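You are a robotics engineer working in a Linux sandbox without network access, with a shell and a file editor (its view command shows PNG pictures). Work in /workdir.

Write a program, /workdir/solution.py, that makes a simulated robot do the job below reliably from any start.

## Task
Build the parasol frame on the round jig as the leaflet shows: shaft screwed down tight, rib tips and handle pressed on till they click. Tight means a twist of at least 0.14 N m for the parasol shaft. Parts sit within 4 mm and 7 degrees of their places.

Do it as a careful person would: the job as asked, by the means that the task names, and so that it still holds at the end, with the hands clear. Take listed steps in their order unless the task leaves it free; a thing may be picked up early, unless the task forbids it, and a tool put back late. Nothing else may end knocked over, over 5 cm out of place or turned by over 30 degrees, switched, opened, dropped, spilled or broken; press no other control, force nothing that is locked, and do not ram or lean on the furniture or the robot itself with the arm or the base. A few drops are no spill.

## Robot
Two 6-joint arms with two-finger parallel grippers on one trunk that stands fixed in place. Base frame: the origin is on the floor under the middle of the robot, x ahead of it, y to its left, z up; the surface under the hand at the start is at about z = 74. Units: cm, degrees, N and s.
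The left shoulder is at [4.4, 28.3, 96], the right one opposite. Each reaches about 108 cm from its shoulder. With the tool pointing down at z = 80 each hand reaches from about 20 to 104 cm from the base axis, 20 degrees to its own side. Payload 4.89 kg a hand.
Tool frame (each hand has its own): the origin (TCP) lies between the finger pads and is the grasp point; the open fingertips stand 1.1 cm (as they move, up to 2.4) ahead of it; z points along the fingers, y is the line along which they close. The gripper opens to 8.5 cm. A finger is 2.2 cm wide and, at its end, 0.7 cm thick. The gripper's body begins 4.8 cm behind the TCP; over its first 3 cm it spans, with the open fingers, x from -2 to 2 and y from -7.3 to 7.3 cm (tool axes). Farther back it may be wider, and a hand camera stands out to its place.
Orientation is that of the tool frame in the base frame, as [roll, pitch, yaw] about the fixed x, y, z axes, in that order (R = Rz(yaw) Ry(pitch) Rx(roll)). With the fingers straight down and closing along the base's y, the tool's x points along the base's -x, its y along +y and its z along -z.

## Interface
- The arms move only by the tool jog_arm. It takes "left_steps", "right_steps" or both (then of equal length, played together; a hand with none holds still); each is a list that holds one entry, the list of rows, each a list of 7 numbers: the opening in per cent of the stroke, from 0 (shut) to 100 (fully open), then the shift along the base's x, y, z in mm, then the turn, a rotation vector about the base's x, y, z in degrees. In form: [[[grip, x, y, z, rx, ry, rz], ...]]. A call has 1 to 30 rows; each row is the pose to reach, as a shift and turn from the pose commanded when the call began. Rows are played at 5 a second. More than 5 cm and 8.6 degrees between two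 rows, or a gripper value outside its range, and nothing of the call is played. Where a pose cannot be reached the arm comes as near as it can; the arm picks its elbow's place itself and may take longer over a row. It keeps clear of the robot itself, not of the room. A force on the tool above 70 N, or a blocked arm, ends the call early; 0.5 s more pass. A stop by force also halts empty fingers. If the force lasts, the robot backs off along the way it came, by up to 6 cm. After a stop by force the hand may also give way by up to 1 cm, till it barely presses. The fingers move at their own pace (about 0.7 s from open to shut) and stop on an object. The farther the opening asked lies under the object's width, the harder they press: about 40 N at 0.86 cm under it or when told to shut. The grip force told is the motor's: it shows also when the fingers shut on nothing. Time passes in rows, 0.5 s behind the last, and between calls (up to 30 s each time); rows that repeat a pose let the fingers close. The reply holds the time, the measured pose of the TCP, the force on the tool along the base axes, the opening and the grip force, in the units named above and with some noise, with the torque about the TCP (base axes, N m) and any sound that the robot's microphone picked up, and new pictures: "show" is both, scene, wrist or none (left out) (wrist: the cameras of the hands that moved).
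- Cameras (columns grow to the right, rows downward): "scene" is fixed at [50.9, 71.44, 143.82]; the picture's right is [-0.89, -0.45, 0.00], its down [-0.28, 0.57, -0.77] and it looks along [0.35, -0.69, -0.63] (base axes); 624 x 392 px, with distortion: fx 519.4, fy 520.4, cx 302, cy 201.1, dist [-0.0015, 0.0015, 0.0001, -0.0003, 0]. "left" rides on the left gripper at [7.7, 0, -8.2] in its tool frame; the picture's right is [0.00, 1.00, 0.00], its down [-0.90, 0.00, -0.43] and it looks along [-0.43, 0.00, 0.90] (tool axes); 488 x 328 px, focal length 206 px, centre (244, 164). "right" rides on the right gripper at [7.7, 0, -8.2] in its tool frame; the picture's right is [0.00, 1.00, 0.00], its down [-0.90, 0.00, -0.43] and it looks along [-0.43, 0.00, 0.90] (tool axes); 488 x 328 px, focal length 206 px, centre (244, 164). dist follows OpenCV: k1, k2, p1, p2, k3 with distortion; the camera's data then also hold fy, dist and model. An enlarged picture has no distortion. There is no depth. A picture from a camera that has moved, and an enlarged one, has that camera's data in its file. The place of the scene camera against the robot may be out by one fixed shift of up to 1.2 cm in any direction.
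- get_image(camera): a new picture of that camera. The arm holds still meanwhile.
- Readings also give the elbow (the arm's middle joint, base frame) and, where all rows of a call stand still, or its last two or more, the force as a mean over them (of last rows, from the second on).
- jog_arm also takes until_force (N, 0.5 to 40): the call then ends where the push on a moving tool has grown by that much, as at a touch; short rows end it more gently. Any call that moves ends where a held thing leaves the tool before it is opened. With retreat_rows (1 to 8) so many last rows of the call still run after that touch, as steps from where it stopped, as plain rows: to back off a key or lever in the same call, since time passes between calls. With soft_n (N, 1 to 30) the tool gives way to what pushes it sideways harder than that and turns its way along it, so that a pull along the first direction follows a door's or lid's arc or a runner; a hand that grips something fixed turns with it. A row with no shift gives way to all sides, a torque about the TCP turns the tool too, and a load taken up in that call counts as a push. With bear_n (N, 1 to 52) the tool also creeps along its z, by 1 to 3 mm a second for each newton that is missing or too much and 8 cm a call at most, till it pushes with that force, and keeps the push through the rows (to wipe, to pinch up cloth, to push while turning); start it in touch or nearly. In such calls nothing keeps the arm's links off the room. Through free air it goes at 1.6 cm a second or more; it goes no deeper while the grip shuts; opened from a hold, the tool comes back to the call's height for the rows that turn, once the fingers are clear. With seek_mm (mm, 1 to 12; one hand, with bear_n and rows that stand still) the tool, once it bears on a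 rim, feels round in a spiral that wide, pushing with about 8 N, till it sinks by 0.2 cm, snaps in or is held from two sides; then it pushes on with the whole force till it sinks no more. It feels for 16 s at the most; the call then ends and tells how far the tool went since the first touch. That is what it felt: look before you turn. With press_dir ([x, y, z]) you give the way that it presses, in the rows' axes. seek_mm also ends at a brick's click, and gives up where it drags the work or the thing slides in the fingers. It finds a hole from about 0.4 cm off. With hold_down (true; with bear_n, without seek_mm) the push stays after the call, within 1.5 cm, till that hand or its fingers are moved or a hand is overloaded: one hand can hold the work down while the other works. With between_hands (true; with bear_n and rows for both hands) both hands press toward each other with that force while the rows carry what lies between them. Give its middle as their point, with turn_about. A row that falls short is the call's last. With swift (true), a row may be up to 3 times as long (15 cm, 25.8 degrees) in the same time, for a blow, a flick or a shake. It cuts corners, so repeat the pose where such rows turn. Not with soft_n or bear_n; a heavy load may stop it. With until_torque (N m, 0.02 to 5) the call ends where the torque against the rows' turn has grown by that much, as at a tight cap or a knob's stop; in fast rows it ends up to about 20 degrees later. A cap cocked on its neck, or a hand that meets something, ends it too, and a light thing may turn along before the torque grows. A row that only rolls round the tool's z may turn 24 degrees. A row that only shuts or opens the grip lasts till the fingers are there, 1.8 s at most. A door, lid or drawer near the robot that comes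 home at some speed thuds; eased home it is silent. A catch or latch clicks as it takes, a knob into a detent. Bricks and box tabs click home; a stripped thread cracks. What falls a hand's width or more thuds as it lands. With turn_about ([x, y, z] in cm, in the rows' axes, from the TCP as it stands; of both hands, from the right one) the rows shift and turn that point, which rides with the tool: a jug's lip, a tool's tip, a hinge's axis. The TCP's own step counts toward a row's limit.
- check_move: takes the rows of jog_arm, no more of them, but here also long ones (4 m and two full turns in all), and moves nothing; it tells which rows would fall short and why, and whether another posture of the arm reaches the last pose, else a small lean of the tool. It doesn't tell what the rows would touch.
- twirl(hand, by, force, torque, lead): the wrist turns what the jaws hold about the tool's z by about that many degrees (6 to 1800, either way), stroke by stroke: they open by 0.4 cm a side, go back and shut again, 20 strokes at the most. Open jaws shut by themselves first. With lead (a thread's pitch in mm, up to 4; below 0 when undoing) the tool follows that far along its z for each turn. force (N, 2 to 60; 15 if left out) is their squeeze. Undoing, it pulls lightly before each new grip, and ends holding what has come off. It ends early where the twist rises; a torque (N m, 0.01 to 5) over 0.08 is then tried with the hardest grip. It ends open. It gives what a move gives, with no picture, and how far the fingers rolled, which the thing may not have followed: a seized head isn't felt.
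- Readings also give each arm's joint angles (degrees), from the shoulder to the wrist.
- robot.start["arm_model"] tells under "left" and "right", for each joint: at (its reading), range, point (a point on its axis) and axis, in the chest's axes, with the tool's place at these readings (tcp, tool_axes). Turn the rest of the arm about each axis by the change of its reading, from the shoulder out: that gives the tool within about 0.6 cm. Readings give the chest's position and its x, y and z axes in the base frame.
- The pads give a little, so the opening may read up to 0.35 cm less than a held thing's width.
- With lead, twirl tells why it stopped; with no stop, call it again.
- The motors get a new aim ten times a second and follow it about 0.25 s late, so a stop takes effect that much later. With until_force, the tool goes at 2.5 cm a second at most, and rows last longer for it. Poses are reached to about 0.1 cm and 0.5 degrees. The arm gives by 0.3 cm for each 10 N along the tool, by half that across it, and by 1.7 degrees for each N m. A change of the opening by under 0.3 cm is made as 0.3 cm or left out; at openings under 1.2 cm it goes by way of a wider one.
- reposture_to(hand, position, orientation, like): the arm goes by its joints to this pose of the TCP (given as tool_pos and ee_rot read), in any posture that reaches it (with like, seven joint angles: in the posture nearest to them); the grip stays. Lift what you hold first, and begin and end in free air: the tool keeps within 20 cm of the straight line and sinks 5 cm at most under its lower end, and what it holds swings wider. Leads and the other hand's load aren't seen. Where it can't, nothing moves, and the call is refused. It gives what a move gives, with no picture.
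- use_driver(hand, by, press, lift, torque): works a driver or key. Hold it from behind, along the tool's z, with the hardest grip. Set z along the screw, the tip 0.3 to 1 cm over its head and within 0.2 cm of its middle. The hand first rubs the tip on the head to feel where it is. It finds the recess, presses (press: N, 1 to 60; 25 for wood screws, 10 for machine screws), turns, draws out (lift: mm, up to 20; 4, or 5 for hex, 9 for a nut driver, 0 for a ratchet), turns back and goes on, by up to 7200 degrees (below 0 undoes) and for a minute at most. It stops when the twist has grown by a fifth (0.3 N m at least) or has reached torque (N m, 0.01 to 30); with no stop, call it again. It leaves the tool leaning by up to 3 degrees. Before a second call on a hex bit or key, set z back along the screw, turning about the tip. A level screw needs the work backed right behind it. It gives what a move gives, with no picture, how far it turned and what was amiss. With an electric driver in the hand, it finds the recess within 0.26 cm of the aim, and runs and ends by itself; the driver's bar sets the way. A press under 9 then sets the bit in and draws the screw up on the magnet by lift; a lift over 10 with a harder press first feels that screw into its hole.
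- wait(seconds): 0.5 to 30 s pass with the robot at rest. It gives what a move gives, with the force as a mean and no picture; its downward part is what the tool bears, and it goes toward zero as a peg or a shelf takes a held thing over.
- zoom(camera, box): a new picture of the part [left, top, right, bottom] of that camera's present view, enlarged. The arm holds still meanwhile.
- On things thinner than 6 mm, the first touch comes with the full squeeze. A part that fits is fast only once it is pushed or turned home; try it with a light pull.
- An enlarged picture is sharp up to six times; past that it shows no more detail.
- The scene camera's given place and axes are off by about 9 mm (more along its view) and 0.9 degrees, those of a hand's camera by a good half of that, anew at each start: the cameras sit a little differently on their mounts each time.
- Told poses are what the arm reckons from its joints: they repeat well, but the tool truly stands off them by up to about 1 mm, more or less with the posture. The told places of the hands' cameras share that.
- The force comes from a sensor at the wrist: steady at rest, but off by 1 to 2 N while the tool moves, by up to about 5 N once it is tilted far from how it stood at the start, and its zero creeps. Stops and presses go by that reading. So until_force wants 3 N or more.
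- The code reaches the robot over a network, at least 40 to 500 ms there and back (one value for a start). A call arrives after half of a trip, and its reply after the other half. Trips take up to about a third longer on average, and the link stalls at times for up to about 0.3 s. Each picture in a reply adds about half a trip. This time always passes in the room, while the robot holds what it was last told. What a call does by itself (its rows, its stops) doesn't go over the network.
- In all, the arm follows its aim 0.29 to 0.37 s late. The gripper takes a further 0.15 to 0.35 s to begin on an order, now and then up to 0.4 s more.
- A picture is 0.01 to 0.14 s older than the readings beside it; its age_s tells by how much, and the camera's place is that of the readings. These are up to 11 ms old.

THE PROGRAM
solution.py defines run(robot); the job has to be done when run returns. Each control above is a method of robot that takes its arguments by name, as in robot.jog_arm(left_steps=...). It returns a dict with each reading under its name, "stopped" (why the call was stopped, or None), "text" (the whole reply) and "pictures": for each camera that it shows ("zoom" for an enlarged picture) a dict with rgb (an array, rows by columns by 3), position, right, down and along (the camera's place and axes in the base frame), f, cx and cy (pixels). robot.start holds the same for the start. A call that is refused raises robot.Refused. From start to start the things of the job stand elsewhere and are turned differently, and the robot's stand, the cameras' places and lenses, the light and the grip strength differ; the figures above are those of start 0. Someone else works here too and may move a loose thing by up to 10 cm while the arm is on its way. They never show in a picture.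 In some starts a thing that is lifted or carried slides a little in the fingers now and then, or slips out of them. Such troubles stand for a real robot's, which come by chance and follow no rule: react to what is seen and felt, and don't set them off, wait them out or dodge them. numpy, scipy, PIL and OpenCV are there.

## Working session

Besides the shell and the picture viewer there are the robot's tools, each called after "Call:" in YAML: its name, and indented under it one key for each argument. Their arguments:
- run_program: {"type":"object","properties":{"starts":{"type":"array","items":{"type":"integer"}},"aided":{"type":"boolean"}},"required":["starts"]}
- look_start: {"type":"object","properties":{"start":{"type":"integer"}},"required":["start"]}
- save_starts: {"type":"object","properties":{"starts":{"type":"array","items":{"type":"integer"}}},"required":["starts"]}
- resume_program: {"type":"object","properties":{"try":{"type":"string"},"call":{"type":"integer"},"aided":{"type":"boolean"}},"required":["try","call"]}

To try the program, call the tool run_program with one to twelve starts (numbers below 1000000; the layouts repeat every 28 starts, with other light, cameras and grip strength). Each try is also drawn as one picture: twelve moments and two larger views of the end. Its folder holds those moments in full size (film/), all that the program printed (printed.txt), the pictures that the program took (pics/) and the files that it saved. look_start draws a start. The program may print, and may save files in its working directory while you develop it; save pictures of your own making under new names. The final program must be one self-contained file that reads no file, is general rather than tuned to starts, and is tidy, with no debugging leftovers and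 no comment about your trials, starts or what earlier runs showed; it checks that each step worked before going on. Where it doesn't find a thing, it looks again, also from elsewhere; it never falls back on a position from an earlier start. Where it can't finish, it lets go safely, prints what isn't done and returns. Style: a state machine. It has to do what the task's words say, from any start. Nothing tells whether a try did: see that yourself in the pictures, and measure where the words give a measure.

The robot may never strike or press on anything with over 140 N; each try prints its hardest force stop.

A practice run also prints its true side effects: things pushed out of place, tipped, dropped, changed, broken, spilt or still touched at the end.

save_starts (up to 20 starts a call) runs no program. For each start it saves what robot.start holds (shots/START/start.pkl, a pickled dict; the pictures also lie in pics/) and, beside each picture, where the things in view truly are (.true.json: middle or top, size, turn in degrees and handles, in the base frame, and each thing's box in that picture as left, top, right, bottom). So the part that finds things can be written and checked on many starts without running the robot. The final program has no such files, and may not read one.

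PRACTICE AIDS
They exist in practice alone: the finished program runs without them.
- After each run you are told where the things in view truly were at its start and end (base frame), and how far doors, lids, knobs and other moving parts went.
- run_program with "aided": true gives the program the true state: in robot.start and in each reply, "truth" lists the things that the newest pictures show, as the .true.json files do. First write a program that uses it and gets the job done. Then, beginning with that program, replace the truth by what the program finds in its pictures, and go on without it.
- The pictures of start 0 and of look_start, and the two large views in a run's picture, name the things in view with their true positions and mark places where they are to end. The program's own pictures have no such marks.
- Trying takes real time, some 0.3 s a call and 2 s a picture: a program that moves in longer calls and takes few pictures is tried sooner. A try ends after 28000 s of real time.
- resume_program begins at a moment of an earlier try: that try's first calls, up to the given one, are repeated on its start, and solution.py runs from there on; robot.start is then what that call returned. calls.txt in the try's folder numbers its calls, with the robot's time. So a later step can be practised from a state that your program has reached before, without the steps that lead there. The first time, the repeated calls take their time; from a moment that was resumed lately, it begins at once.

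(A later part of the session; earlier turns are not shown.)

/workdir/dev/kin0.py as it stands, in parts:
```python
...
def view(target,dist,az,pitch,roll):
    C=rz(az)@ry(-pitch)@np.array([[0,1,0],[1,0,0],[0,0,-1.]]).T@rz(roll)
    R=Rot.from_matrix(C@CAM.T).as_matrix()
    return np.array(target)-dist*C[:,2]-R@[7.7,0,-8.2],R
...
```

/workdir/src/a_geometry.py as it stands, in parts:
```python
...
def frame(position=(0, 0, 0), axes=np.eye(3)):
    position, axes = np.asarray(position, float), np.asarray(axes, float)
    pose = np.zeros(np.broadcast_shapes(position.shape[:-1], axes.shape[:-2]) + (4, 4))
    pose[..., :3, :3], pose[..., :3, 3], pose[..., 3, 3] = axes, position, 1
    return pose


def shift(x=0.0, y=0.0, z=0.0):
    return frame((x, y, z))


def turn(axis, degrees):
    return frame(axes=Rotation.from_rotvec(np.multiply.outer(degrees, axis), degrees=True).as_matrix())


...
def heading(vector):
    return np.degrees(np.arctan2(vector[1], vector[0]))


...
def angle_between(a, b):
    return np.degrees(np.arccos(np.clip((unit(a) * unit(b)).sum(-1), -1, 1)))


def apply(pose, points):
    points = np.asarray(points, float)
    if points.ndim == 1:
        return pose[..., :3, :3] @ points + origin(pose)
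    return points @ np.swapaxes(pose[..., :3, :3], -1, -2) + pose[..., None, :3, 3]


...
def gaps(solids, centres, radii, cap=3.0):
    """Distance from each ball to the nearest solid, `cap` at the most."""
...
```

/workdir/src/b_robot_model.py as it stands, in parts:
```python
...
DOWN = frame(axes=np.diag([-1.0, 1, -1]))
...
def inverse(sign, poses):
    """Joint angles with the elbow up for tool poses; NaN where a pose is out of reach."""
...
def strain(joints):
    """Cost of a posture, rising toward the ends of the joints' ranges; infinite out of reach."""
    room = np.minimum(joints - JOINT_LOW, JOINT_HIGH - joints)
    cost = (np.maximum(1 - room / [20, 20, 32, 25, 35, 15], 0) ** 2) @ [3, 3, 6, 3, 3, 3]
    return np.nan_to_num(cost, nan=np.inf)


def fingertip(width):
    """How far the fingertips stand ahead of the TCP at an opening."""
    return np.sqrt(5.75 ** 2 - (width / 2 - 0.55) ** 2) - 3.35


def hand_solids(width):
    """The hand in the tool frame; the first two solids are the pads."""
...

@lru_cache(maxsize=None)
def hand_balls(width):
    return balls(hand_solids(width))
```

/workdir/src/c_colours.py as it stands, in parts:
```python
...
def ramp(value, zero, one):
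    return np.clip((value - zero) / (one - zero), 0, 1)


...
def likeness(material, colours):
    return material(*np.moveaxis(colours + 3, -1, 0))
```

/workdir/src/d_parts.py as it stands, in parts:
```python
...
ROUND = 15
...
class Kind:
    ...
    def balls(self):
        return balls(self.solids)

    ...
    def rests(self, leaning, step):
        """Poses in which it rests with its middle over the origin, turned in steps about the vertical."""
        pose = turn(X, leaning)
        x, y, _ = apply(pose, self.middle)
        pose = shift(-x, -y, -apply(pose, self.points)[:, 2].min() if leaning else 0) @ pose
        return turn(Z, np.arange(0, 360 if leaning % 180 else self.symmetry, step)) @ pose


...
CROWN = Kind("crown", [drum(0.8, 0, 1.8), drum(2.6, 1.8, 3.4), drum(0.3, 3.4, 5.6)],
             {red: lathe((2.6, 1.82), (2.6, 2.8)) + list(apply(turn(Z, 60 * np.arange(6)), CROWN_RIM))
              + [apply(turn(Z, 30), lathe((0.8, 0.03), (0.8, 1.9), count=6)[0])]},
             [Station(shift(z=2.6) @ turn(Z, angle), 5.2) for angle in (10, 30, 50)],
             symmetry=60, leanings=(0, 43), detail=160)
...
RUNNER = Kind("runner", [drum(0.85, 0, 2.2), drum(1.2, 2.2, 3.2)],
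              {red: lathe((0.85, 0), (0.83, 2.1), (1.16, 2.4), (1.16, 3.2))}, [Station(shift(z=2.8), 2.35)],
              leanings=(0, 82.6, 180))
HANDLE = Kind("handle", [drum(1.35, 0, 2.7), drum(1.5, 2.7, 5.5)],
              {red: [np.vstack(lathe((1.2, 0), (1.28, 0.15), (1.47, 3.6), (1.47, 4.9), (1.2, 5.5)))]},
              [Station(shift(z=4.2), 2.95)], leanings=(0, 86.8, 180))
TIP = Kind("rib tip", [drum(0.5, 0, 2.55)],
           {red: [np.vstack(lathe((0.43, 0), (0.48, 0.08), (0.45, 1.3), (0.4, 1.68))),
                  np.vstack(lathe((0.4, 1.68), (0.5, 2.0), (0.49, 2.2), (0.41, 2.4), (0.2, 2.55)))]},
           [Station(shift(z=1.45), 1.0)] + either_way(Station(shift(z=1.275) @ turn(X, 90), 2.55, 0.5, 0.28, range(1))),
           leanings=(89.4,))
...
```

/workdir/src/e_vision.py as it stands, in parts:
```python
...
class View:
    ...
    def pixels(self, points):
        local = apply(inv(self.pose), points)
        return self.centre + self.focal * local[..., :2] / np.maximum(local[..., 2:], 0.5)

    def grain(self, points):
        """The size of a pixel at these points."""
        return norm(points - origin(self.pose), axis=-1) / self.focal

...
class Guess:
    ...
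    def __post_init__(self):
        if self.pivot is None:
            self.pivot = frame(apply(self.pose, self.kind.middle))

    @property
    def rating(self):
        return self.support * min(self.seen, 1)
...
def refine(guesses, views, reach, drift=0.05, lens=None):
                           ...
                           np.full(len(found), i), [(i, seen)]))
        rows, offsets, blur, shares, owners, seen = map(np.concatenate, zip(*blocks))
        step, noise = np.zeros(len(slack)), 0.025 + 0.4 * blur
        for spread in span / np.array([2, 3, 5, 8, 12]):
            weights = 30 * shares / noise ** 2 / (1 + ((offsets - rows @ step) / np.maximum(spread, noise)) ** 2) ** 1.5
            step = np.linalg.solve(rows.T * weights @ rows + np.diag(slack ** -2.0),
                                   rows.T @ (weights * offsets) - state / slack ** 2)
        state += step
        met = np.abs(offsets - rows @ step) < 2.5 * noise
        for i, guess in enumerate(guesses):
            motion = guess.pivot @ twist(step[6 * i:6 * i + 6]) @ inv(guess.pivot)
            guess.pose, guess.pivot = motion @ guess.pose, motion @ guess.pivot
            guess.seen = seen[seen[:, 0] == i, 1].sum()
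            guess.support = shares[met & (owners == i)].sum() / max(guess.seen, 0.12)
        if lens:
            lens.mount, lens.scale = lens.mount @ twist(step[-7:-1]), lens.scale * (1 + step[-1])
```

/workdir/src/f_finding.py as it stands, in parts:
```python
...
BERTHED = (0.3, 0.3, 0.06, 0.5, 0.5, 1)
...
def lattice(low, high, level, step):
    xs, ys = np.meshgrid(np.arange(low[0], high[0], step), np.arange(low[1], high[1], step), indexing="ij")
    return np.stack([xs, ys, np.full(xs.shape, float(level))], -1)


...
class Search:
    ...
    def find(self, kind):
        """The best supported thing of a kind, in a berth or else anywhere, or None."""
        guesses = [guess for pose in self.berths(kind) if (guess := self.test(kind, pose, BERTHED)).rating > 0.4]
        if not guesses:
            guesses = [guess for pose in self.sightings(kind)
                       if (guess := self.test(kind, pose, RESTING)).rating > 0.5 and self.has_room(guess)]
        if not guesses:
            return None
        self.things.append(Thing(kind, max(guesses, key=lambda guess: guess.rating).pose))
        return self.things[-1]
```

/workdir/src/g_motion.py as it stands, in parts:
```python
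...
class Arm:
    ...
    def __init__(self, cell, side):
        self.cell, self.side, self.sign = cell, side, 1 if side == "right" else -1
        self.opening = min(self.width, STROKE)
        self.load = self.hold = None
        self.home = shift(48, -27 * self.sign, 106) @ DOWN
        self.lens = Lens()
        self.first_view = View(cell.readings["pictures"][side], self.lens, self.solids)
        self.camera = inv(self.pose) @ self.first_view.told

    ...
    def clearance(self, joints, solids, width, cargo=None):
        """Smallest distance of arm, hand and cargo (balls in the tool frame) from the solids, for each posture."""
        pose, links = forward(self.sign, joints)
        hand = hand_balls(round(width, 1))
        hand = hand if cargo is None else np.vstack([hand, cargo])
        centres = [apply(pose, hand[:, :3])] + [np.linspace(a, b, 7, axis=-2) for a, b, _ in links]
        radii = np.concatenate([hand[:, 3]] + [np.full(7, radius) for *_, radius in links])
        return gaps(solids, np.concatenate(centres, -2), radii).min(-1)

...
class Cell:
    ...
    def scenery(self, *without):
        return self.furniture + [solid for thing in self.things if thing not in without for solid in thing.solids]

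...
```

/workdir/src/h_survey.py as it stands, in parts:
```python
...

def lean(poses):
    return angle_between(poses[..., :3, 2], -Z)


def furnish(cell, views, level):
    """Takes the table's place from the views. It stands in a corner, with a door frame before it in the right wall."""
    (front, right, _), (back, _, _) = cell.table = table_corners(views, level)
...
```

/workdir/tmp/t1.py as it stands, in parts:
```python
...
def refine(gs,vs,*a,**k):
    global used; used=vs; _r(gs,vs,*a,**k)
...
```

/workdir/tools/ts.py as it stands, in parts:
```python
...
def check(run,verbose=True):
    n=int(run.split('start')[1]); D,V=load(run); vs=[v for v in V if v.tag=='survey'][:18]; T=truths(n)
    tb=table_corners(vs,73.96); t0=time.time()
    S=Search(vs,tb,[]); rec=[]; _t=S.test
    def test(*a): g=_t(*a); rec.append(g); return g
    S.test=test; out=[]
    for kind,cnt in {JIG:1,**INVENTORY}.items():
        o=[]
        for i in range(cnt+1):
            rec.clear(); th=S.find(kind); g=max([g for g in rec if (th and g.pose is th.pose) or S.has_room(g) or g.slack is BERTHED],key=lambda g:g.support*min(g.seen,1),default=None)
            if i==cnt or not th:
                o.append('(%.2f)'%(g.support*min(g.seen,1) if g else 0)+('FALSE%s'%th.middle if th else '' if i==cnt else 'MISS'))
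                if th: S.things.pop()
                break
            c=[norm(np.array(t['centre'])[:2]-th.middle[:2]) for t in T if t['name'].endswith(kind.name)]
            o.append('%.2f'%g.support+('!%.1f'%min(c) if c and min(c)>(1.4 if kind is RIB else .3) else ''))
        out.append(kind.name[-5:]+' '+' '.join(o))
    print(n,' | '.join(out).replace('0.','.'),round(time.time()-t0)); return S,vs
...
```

View /workdir/tmp/m.png

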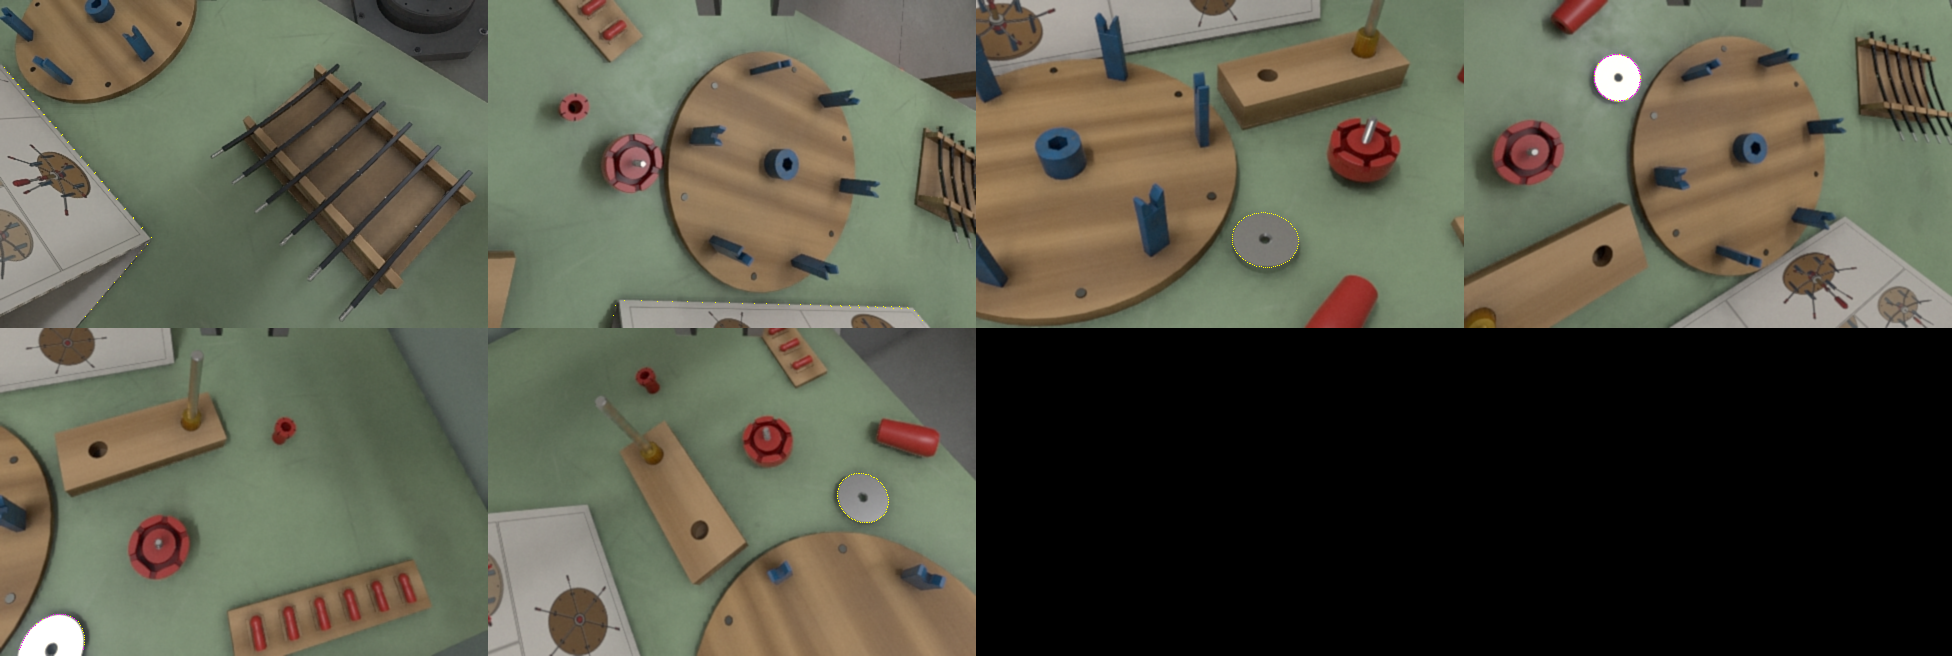

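```bash
cd /workdir && tools/e <<'E'
sub('e_',("    offsets = step * np.arange(-count - 6","@dataclass(eq=False)\nclass Guess"),'''    offsets = step * np.arange(-count - 9, count + 10)
    grid = (pixels[:, None] + offsets[:, None] * way[:, None]).astype(np.float32)
    colours = cv2.remap(view.rgb, grid[..., 0], grid[..., 1], cv2.INTER_LINEAR, borderMode=cv2.BORDER_REPLICATE)
    at, rows = np.arange(9, len(offsets) - 9), np.arange(len(points))
    contrast = norm(colours[:, at + 2] - colours[:, at - 2], axis=2)
    if material is mirror:
        ending = ramp(contrast, 3, 13)
    else:
        alike = likeness(material, colours)
        ending = np.maximum(alike[:, at - 3], alike[:, at - 6]) * (1 - np.minimum(alike[:, at + 4], alike[:, at + 9]))
    best = (ending * (contrast + 10) * (1 - 0.5 * np.abs(offsets[at]) / (count * step))).argmax(1)
    window = colours[rows[:, None], at[best, None] + np.arange(-6, 7)]
    inner, outer = window[:, :2].mean(1, keepdims=True), window[:, -2:].mean(1, keepdims=True)
    share = ((window - outer) * (inner - outer)).sum(2) / (((inner - outer) ** 2).sum(2) + 1e-6)
    found = offsets[at[best]] + step * (np.clip(share, -0.2, 1.2).sum(1) - 6.5)
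    return np.where(ending[rows, best] > 0.4, found, np.nan)


''')
sub('f_','''        views = views[:2] + [view for view in views[2:6] if view.grain(middle) < 1.5 * views[1].grain(middle)]
        if views:
            refine([guess], views, np''','''        if views:
            coarsest = max(1.5 * views[:2][-1].grain(middle), kind.radius / 60)
            views = [view for view in views if view.grain(middle) < coarsest][:4 + int(kind.radius / 4)]
            refine([guess], views, np''')
E
python3 tools/ts.py runs/016*
```

```text
0 jig .84 (.05) | aflet .77 (.03) | rack .92 (.35) | stand .94 (.26) | tray .96 (.00) | crown .98 (.46) | andle 1.00 (.37) | unner 1.00 (.47) | shaft .78 (.35) |  disc 1.00 (.41) | b tip 1.00 1.00 1.00 1.00 1.00 1.00 (.28) | rib .97 .96 .95 .95 .93 .86 (.00) 23
11 jig .88 (.01) | aflet .76 (.00) | rack .90 (.66)FALSE[107.97 -45.71  76.31] | stand 1.00 (.35) | tray .87 (.05) | crown .99 (.41) | andle 1.00 (.39) | unner .99 (.45) | shaft .84 (.36) |  disc 1.00 (.36) | b tip 1.00 1.00 1.00 .98 .98 .98 (.17) | rib .99 .98 .97 .96 .94 .93 (.00) 22
13 jig .84 (.03) | aflet .76 (.00) | rack .88 (.54)FALSE[108.54 -22.24  76.3 ] | stand .96 (.27) | tray .94 (.00) | crown .98 (.50)FALSE[69.85 -9.47 75.74] | andle 1.00 (.34) | unner 1.00 (.46) | shaft .84 (.31) |  disc 1.00 (.00) | b tip 1.00 1.00 .99 1.00 1.00 1.00 (.39) | rib .99 .98 .97 .96 .96 .95 (.00) 22
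5 jig .88 (.01) | aflet .75 (.00) | rack .93 (.34) | stand .96 (.21) | tray .94 (.21) | crown 1.00 (.48) | andle 1.00 (.44) | unner 1.00 (.21) | shaft .79 (.41) |  disc 1.00 (.32) | b tip 1.00 .99 1.00 .99 .99 .99 (.29) | rib .95 .90 .88 .80 .80 .76 (.00) 23
8 jig .90 (.01) | aflet .68 (.00) | rack .88 (.38) | stand .99 (.37) | tray .88 (.00) | crown .98 (.41) | andle 1.00 (.30) | unner 1.00 (.42) | shaft .81 (.44) |  disc .66 (.00) | b tip 1.00 .99 .98 .99 1.00 1.00 (.16) | rib .98 .97 .97 .95 .94 .94 (.00) 20
9 jig .85 (.05) | aflet .73 (.07) | rack .91 (.33) | stand .98 (.20) | tray .99 (.35) | crown .97 (.48) | andle 1.00 (.33) | unner 1.00 (.00) | shaft .78 (.43) |  disc 1.00 (.00) | b tip 1.00 1.00 1.00 1.00 .98 1.00 (.08) | rib .99 .99 .97 .97 .97 .93 (.00) 20
```

```bash
cd /workdir && cat > src/i_planning.py <<'E'
# ---------------------------------------------------------------- choosing grips and stopovers

PAD_POINTS = [(0, 1.1, 0), (0, 0.7, 0.3), (0, 0.33, 0.8), (0.55, 0.5, 1.2), (-0.55, 0.5, 1.2), (0.35, 0.24, 1.5),
              (-0.35, 0.24, 1.5), (0.6, 0.16, 2.0), (-0.6, 0.16, 2.0), (0.85, 0.22, 3.0), (-0.85, 0.22, 3.0)]
PLAY = 0.9
LIFT = 3.5
APPROACH = 4.2
HANDLING_COST = 2.5


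class Grasp(NamedTuple):
    """The tool's pose in the part's frame."""
    pose: np.ndarray
    station: Station
    cost: float


class Place(NamedTuple):
    """Where a part can stay and the way it leaves from there; `owner` is the part that lies there, or the seat."""
    pose: np.ndarray
    way_out: np.ndarray = LIFT * Z
    owner: object = None
    cost: float = 0.0


class Leg(NamedTuple):
    """One arm takes a part from `start` to `end`, the places' poses being spun to suit the grasp."""
    arm: Arm
    grasp: Grasp
    start: Place
    end: Place


def grasp_pose(station, tilt, aside=0.0, depth=1.2):
    """The station lies `aside` from the pads' middle line and `depth` behind their ends."""
    return station.pose @ turn(Y, tilt) @ DOWN @ shift(-aside, 0, depth - fingertip(station.width))


@lru_cache(maxsize=None)
def grasps(kind):
    """All grasps in which only the pads touch the part."""
    found = []
    for station in kind.stations:
        hand = balls(hand_solids(station.width)[4:])
        for tilt, (aside, depth, cost) in itertools.product(station.tilts, PAD_POINTS):
            pose = grasp_pose(station, tilt, aside, depth)
            if gaps(kind.solids, apply(pose, hand[:, :3]), hand[:, 3]).min() > 0.4:
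                found.append(Grasp(pose, station, station.cost + cost))
    return found


def stopovers(cell, kind, count=10):
    """Places on the bare table, well apart, where a part can be set down and taken anew."""
    near, far = cell.table
    spots = lattice(near + [6, 14, 0], far - [22, 14, 0], near[2], 2.0).reshape(-1, 3)
    loads = [arm.load for arm in cell.arms]
    room = gaps([solid for thing in cell.things if thing not in loads for solid in thing.solids], spots + 0.5 * Z, 0, cap=8)
    costs = np.where(room > kind.radius + 2.5, (8 - room) / 5 + norm(spots - (near + far) / 2, axis=1) / 40, np.inf)
    places = []
    while count and np.isfinite(costs.min()):
        spot, count = spots[costs.argmin()], count - 1
        places += [Place(frame(spot) @ rest, cost=costs.min()) for rest in kind.rests(kind.leanings[0], ROUND)]
        places += [Place(frame(spot) @ rest, cost=costs.min() + 0.5) for leaning in kind.leanings[1:] if 80 < abs(leaning) < 100
                   for rest in kind.rests(leaning, 2 * ROUND)]
        costs[norm(spots - spot, axis=1) < 9] = np.inf
    return places


class Planner:
    """Finds the cheapest chain of grasps and places that brings a part to a goal.

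    Each way for an arm to hold the part at a place links that place with that arm's grasp. The links that matter
    are checked for clearance till the cheapest chain has none left unchecked.
    """

    def __init__(self, cell, kind, starts, between, goals):
        self.cell, self.places, self.grasps = cell, starts + between + goals, grasps(kind)
        self.holder = next((arm for arm in cell.arms if arm.load), None)
        if self.holder:
            self.grasps = self.grasps + [Grasp(inv(self.holder.hold), self.holder.station, 0.0)]
        index = np.arange(len(self.places))
        self.at_start, self.at_goal = (np.where(mask, 0, np.inf) for mask in (index < len(starts), index >= len(index) - len(goals)))
        self.in_hand = np.full(2 * len(self.grasps), np.inf)
        if self.holder:
            self.in_hand[cell.arms.index(self.holder) - 2] = 0
        self.poses = np.array([place.pose for place in self.places])[:, None] @ kind.spins
        self.link()

    def link(self):
        """Lists the links whose hand is above the table and within reach."""
        poses = np.array([grasp.pose for grasp in self.grasps])
        widths = np.array([grasp.station.width for grasp in self.grasps])[:, None, None]
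        x, y, z, height = np.einsum("psi,gij->jgps", self.poses[..., 2, :], poses, optimize=True)
        lowest = height + np.minimum(z * fingertip(widths) - 1.1 * np.abs(x) - (widths / 2 + 1) * np.abs(y), -9 * z - 4)
        grasp, place, spin = np.tile(np.nonzero((lowest > self.cell.table[0][2] - 0.05) & (z < 0.4)), 2)
        side = np.repeat([0, 1], len(grasp) // 2)
        tools = self.poses[place, spin] @ poses[grasp]
        costs = np.concatenate([strain(inverse(arm.sign, tools[side == i])) for i, arm in enumerate(self.cell.arms)])
        costs += HANDLING_COST + (lean(tools) / 50) ** 2 + 2 * np.abs(tools[:, 2, 1])
        costs += np.array([g.cost for g in self.grasps])[grasp] / 2 + np.array([p.cost for p in self.places])[place] / 2
        hand = 2 * grasp + side
        keep = np.isfinite(costs) & ((grasp < len(grasps_of(self))) | np.isfinite(self.in_hand[hand]))
        self.hand, self.place, self.spin, self.tools, self.costs = (a[keep] for a in (hand, place, spin, tools, costs))

    def spread(self, at_place, in_hand):
        """Cheapest costs from those given to every place and every arm's grasp."""
        at_place, in_hand = at_place.copy(), in_hand.copy()
        for _ in range(4):
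            np.minimum.at(in_hand, self.hand, at_place[self.place] + self.costs)
            np.minimum.at(at_place, self.place, in_hand[self.hand] + self.costs)
        return at_place, in_hand

    def check(self, links):
        """Adds the cost of coming and going to links; infinite where there is no room for it."""
        groups = {}
        for link in links:
            owner = self.places[self.place[link]].owner
            key = self.hand[link] % 2, self.grasps[self.hand[link] // 2].station.width, owner if isinstance(owner, Thing) else None
            groups.setdefault(key, []).append(link)
        for (side, width, part), group in groups.items():
            arm, tools = self.cell.arms[side], self.tools[group]
            ways = np.array([self.places[place].way_out for place in self.place[group]])
            joints = inverse(arm.sign, np.stack([tools, tools @ shift(z=-APPROACH / 3), tools @ shift(z=-APPROACH),
                                                 frame(ways / 2) @ tools, frame(ways) @ tools]))
            smooth = np.ptp(joints, axis=0).max(1) < 50
            room = np.full(len(group), -1.0)
            if smooth.any():
                solids = self.cell.scenery(part, self.holder and self.holder.load)
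                room[smooth] = arm.clearance(joints[:, smooth], solids, width + PLAY).min(0)
            extra = np.maximum(1.2 - 2 * room, 0) + np.nan_to_num(strain(joints).max(0)) - strain(joints[0])
            self.costs[group] += np.where(room > 0, extra, np.inf)

    def first_leg(self):
        checked, batch = np.zeros(len(self.costs), bool), 60
        while True:
            to_place, to_hand = self.spread(self.at_start, self.in_hand)
            from_place, from_hand = self.spread(self.at_goal, np.full(len(self.in_hand), np.inf))
            through = self.costs + np.minimum(to_place[self.place] + from_hand[self.hand], to_hand[self.hand] + from_place[self.place])
            if not np.isfinite(through).any():
                return None
            unchecked = np.flatnonzero(~checked & np.isfinite(through))
            if not (through[unchecked] < through.min() + 1e-6).any():
                break
            unchecked = unchecked[np.argsort(through[unchecked])]
            at_ends = np.isfinite(np.minimum(self.at_start, self.at_goal))[self.place[unchecked]]
            links = np.union1d(unchecked[:batch], unchecked[at_ends][:batch])
            self.check(links)
            checked[links], batch = True, batch * 3 // 2
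        self.total = through.min()
        take = None if self.holder else np.argmin(self.at_start[self.place] + self.costs + from_hand[self.hand])
        hand = self.in_hand.argmin() if self.holder else self.hand[take]
        give = np.argmin(np.where(self.hand == hand, self.costs + from_place[self.place], np.inf))
        return Leg(self.cell.arms[hand % 2], self.grasps[hand // 2], None if self.holder else self.spun(take), self.spun(give))

    def spun(self, link):
        return self.places[self.place[link]]._replace(pose=self.poses[self.place[link], self.spin[link]])
E
tools/e <<'E'
sub('i_',"keep = np.isfinite(costs) & ((grasp < len(grasps_of(self))) | np.isfinite(self.in_hand[hand]))","keep = np.isfinite(costs)")
sub('e_','''        ending = np.maximum(alike[:, at - 3], alike[:, at - 6]) * (1 - np.minimum(alike[:, at + 4], alike[:, at + 9]))
''','''        beyond = np.minimum(alike[:, at + 4], alike[:, at + 9]) * ramp(contrast, 150, 80)
        ending = np.maximum(alike[:, at - 3], alike[:, at - 6]) * (1 - beyond)
''','''        met = np.abs(offsets - rows @ step) < 2.5 * noise
''','''        met = shares * ramp(np.abs(offsets - rows @ step) / noise, 4, 0.5)
''','shares[met & (owners == i)].sum()','met[owners == i].sum()',
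'''            self.pivot = frame(apply(self.pose, self.kind.middle))
''','''            self.pivot = frame(apply(self.pose, self.kind.middle))
        if self.kind.symmetry == ROUND:
            self.slack = self.slack * np.r_[1, 1, 1, 1 - (self.pose[:3, 2] @ self.pivot[:3, :3]) ** 2]
''')
sub('h_','''def lean(poses):
    return angle_between(poses[..., :3, 2], -Z)


''','')
sub('a_','''def apply(''','''def lean(poses):
    """How far a tool or camera points away from straight down."""
    return angle_between(poses[..., :3, 2], -Z)


def apply(''')
sub('b_',("@lru_cache",None),'''@lru_cache(maxsize=None)
def hand_balls(width):
    """Balls that fill the hand, with a margin round all but the fingers' ends."""
    solids = hand_solids(width)
    return np.vstack([balls(solids[:4]), balls(solids[4:]) + [0, 0, 0, 0.45]])
''')
sub('g_','np.full(7, radius) for','np.full(7, radius + 1) for','self.load = self.hold = None','self.load = self.hold = self.station = None')
sub('f_','.rating > 0.5 and','.rating > 0.52 and')
sub('/workdir/tools/ts.py','g.slack is BERTHED','g.slack[0]==.3',"            o.append('%.2f'%g.support+","            if kind is CROWN: o.append('yaw%.1f'%((heading(th.pose[:3,0])-[t['yaw'] for t in T if 'crown' in t['name']][0]+30)%60-30))\n            if kind is TIP and th.pose[0,2]<0: o.append('FLIP')\n            if kind in(HANDLE,RUNNER): o.append('%.0f/%.0f'%(180-lean(th.pose),heading(th.pose[:3,2])))\n            o.append('%.2f'%g.support+")
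E
python3 tools/ts.py runs/016*
```

```text
0 jig .80 (.05) | aflet .70 (.00) | rack .87 (.32) | stand .90 (.24) | tray .87 (.00) | crown yaw-.2 .95 (.42) | andle 87/-73 1.00 (.33) | unner 0/33 .97 (.45) | shaft .70 (.33) |  disc .94 (.37) | b tip FLIP .98 FLIP .95 .96 .95 FLIP .94 .97 (.28) | rib .92 .92 .91 .91 .89 .82 (.00) 25
11 jig .85 (.01) | aflet .74 (.00) | rack .86 (.65)FALSE[107.97 -45.71  76.31] | stand .98 (.35) | tray .85 (.05) | crown yaw.2 .95 (.38) | andle 87/-49 1.00 (.37) | unner 0/10 .93 (.41) | shaft .78 (.36) |  disc .92 (.34) | b tip FLIP .95 .95 .93 .90 .90 .89 (.14) | rib .94 .94 .92 .91 .90 .88 (.00) 25
13 jig .80 (.03) | aflet .66 (.00) | rack .85 (.47) | stand .91 (.25) | tray .90 (.00) | crown yaw.3 .96 (.46) | andle 87/48 .99 (.29) | unner 0/32 .96 (.44) | shaft .79 (.31) |  disc .96 (.00) | b tip .96 .95 .95 .93 .93 .91 (.34) | rib .95 .95 .92 .92 .91 .90 (.00) 25
5 jig .85 (.01) | aflet .68 (.00) | rack .89 (.33) | stand .94 (.18) | tray .92 (.21) | crown yaw.3 .98 (.42) | andle 87/31 .98 (.40) | unner 0/15 .96 (.21) | shaft .73 (.38) |  disc .95 (.29) | b tip .94 FLIP .93 FLIP .93 .92 .92 .91 (.28) | rib .92 .88 .85 .72 .72 .72 (.00) 20
8 jig .87 (.01) | aflet .67 (.00) | rack .84 (.38) | stand .96 (.37) | tray .84 (.00) | crown yaw-.0 .95 (.36) | andle 87/129 1.00 (.28) | unner 0/-39 .97 (.40) | shaft .76 (.41) |  disc .96 (.00) | b tip FLIP .94 .94 FLIP .92 .92 FLIP .90 FLIP .93 (.16) | rib .94 .93 .92 .91 .89 .88 (.00) 20
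9 jig .82 (.04) | aflet .65 (.06) | rack .88 (.31) | stand .94 (.17) | tray .93 (.33) | crown yaw.6 .94 (.45) | andle 87/177 .99 (.36) | unner 0/67 .96 (.00) | shaft .72 (.39) |  disc .96 (.00) | b tip .99 .96 .94 .95 .91 .91 (.08) | rib .94 .94 .93 .91 .91 .89 (.00) 19
```

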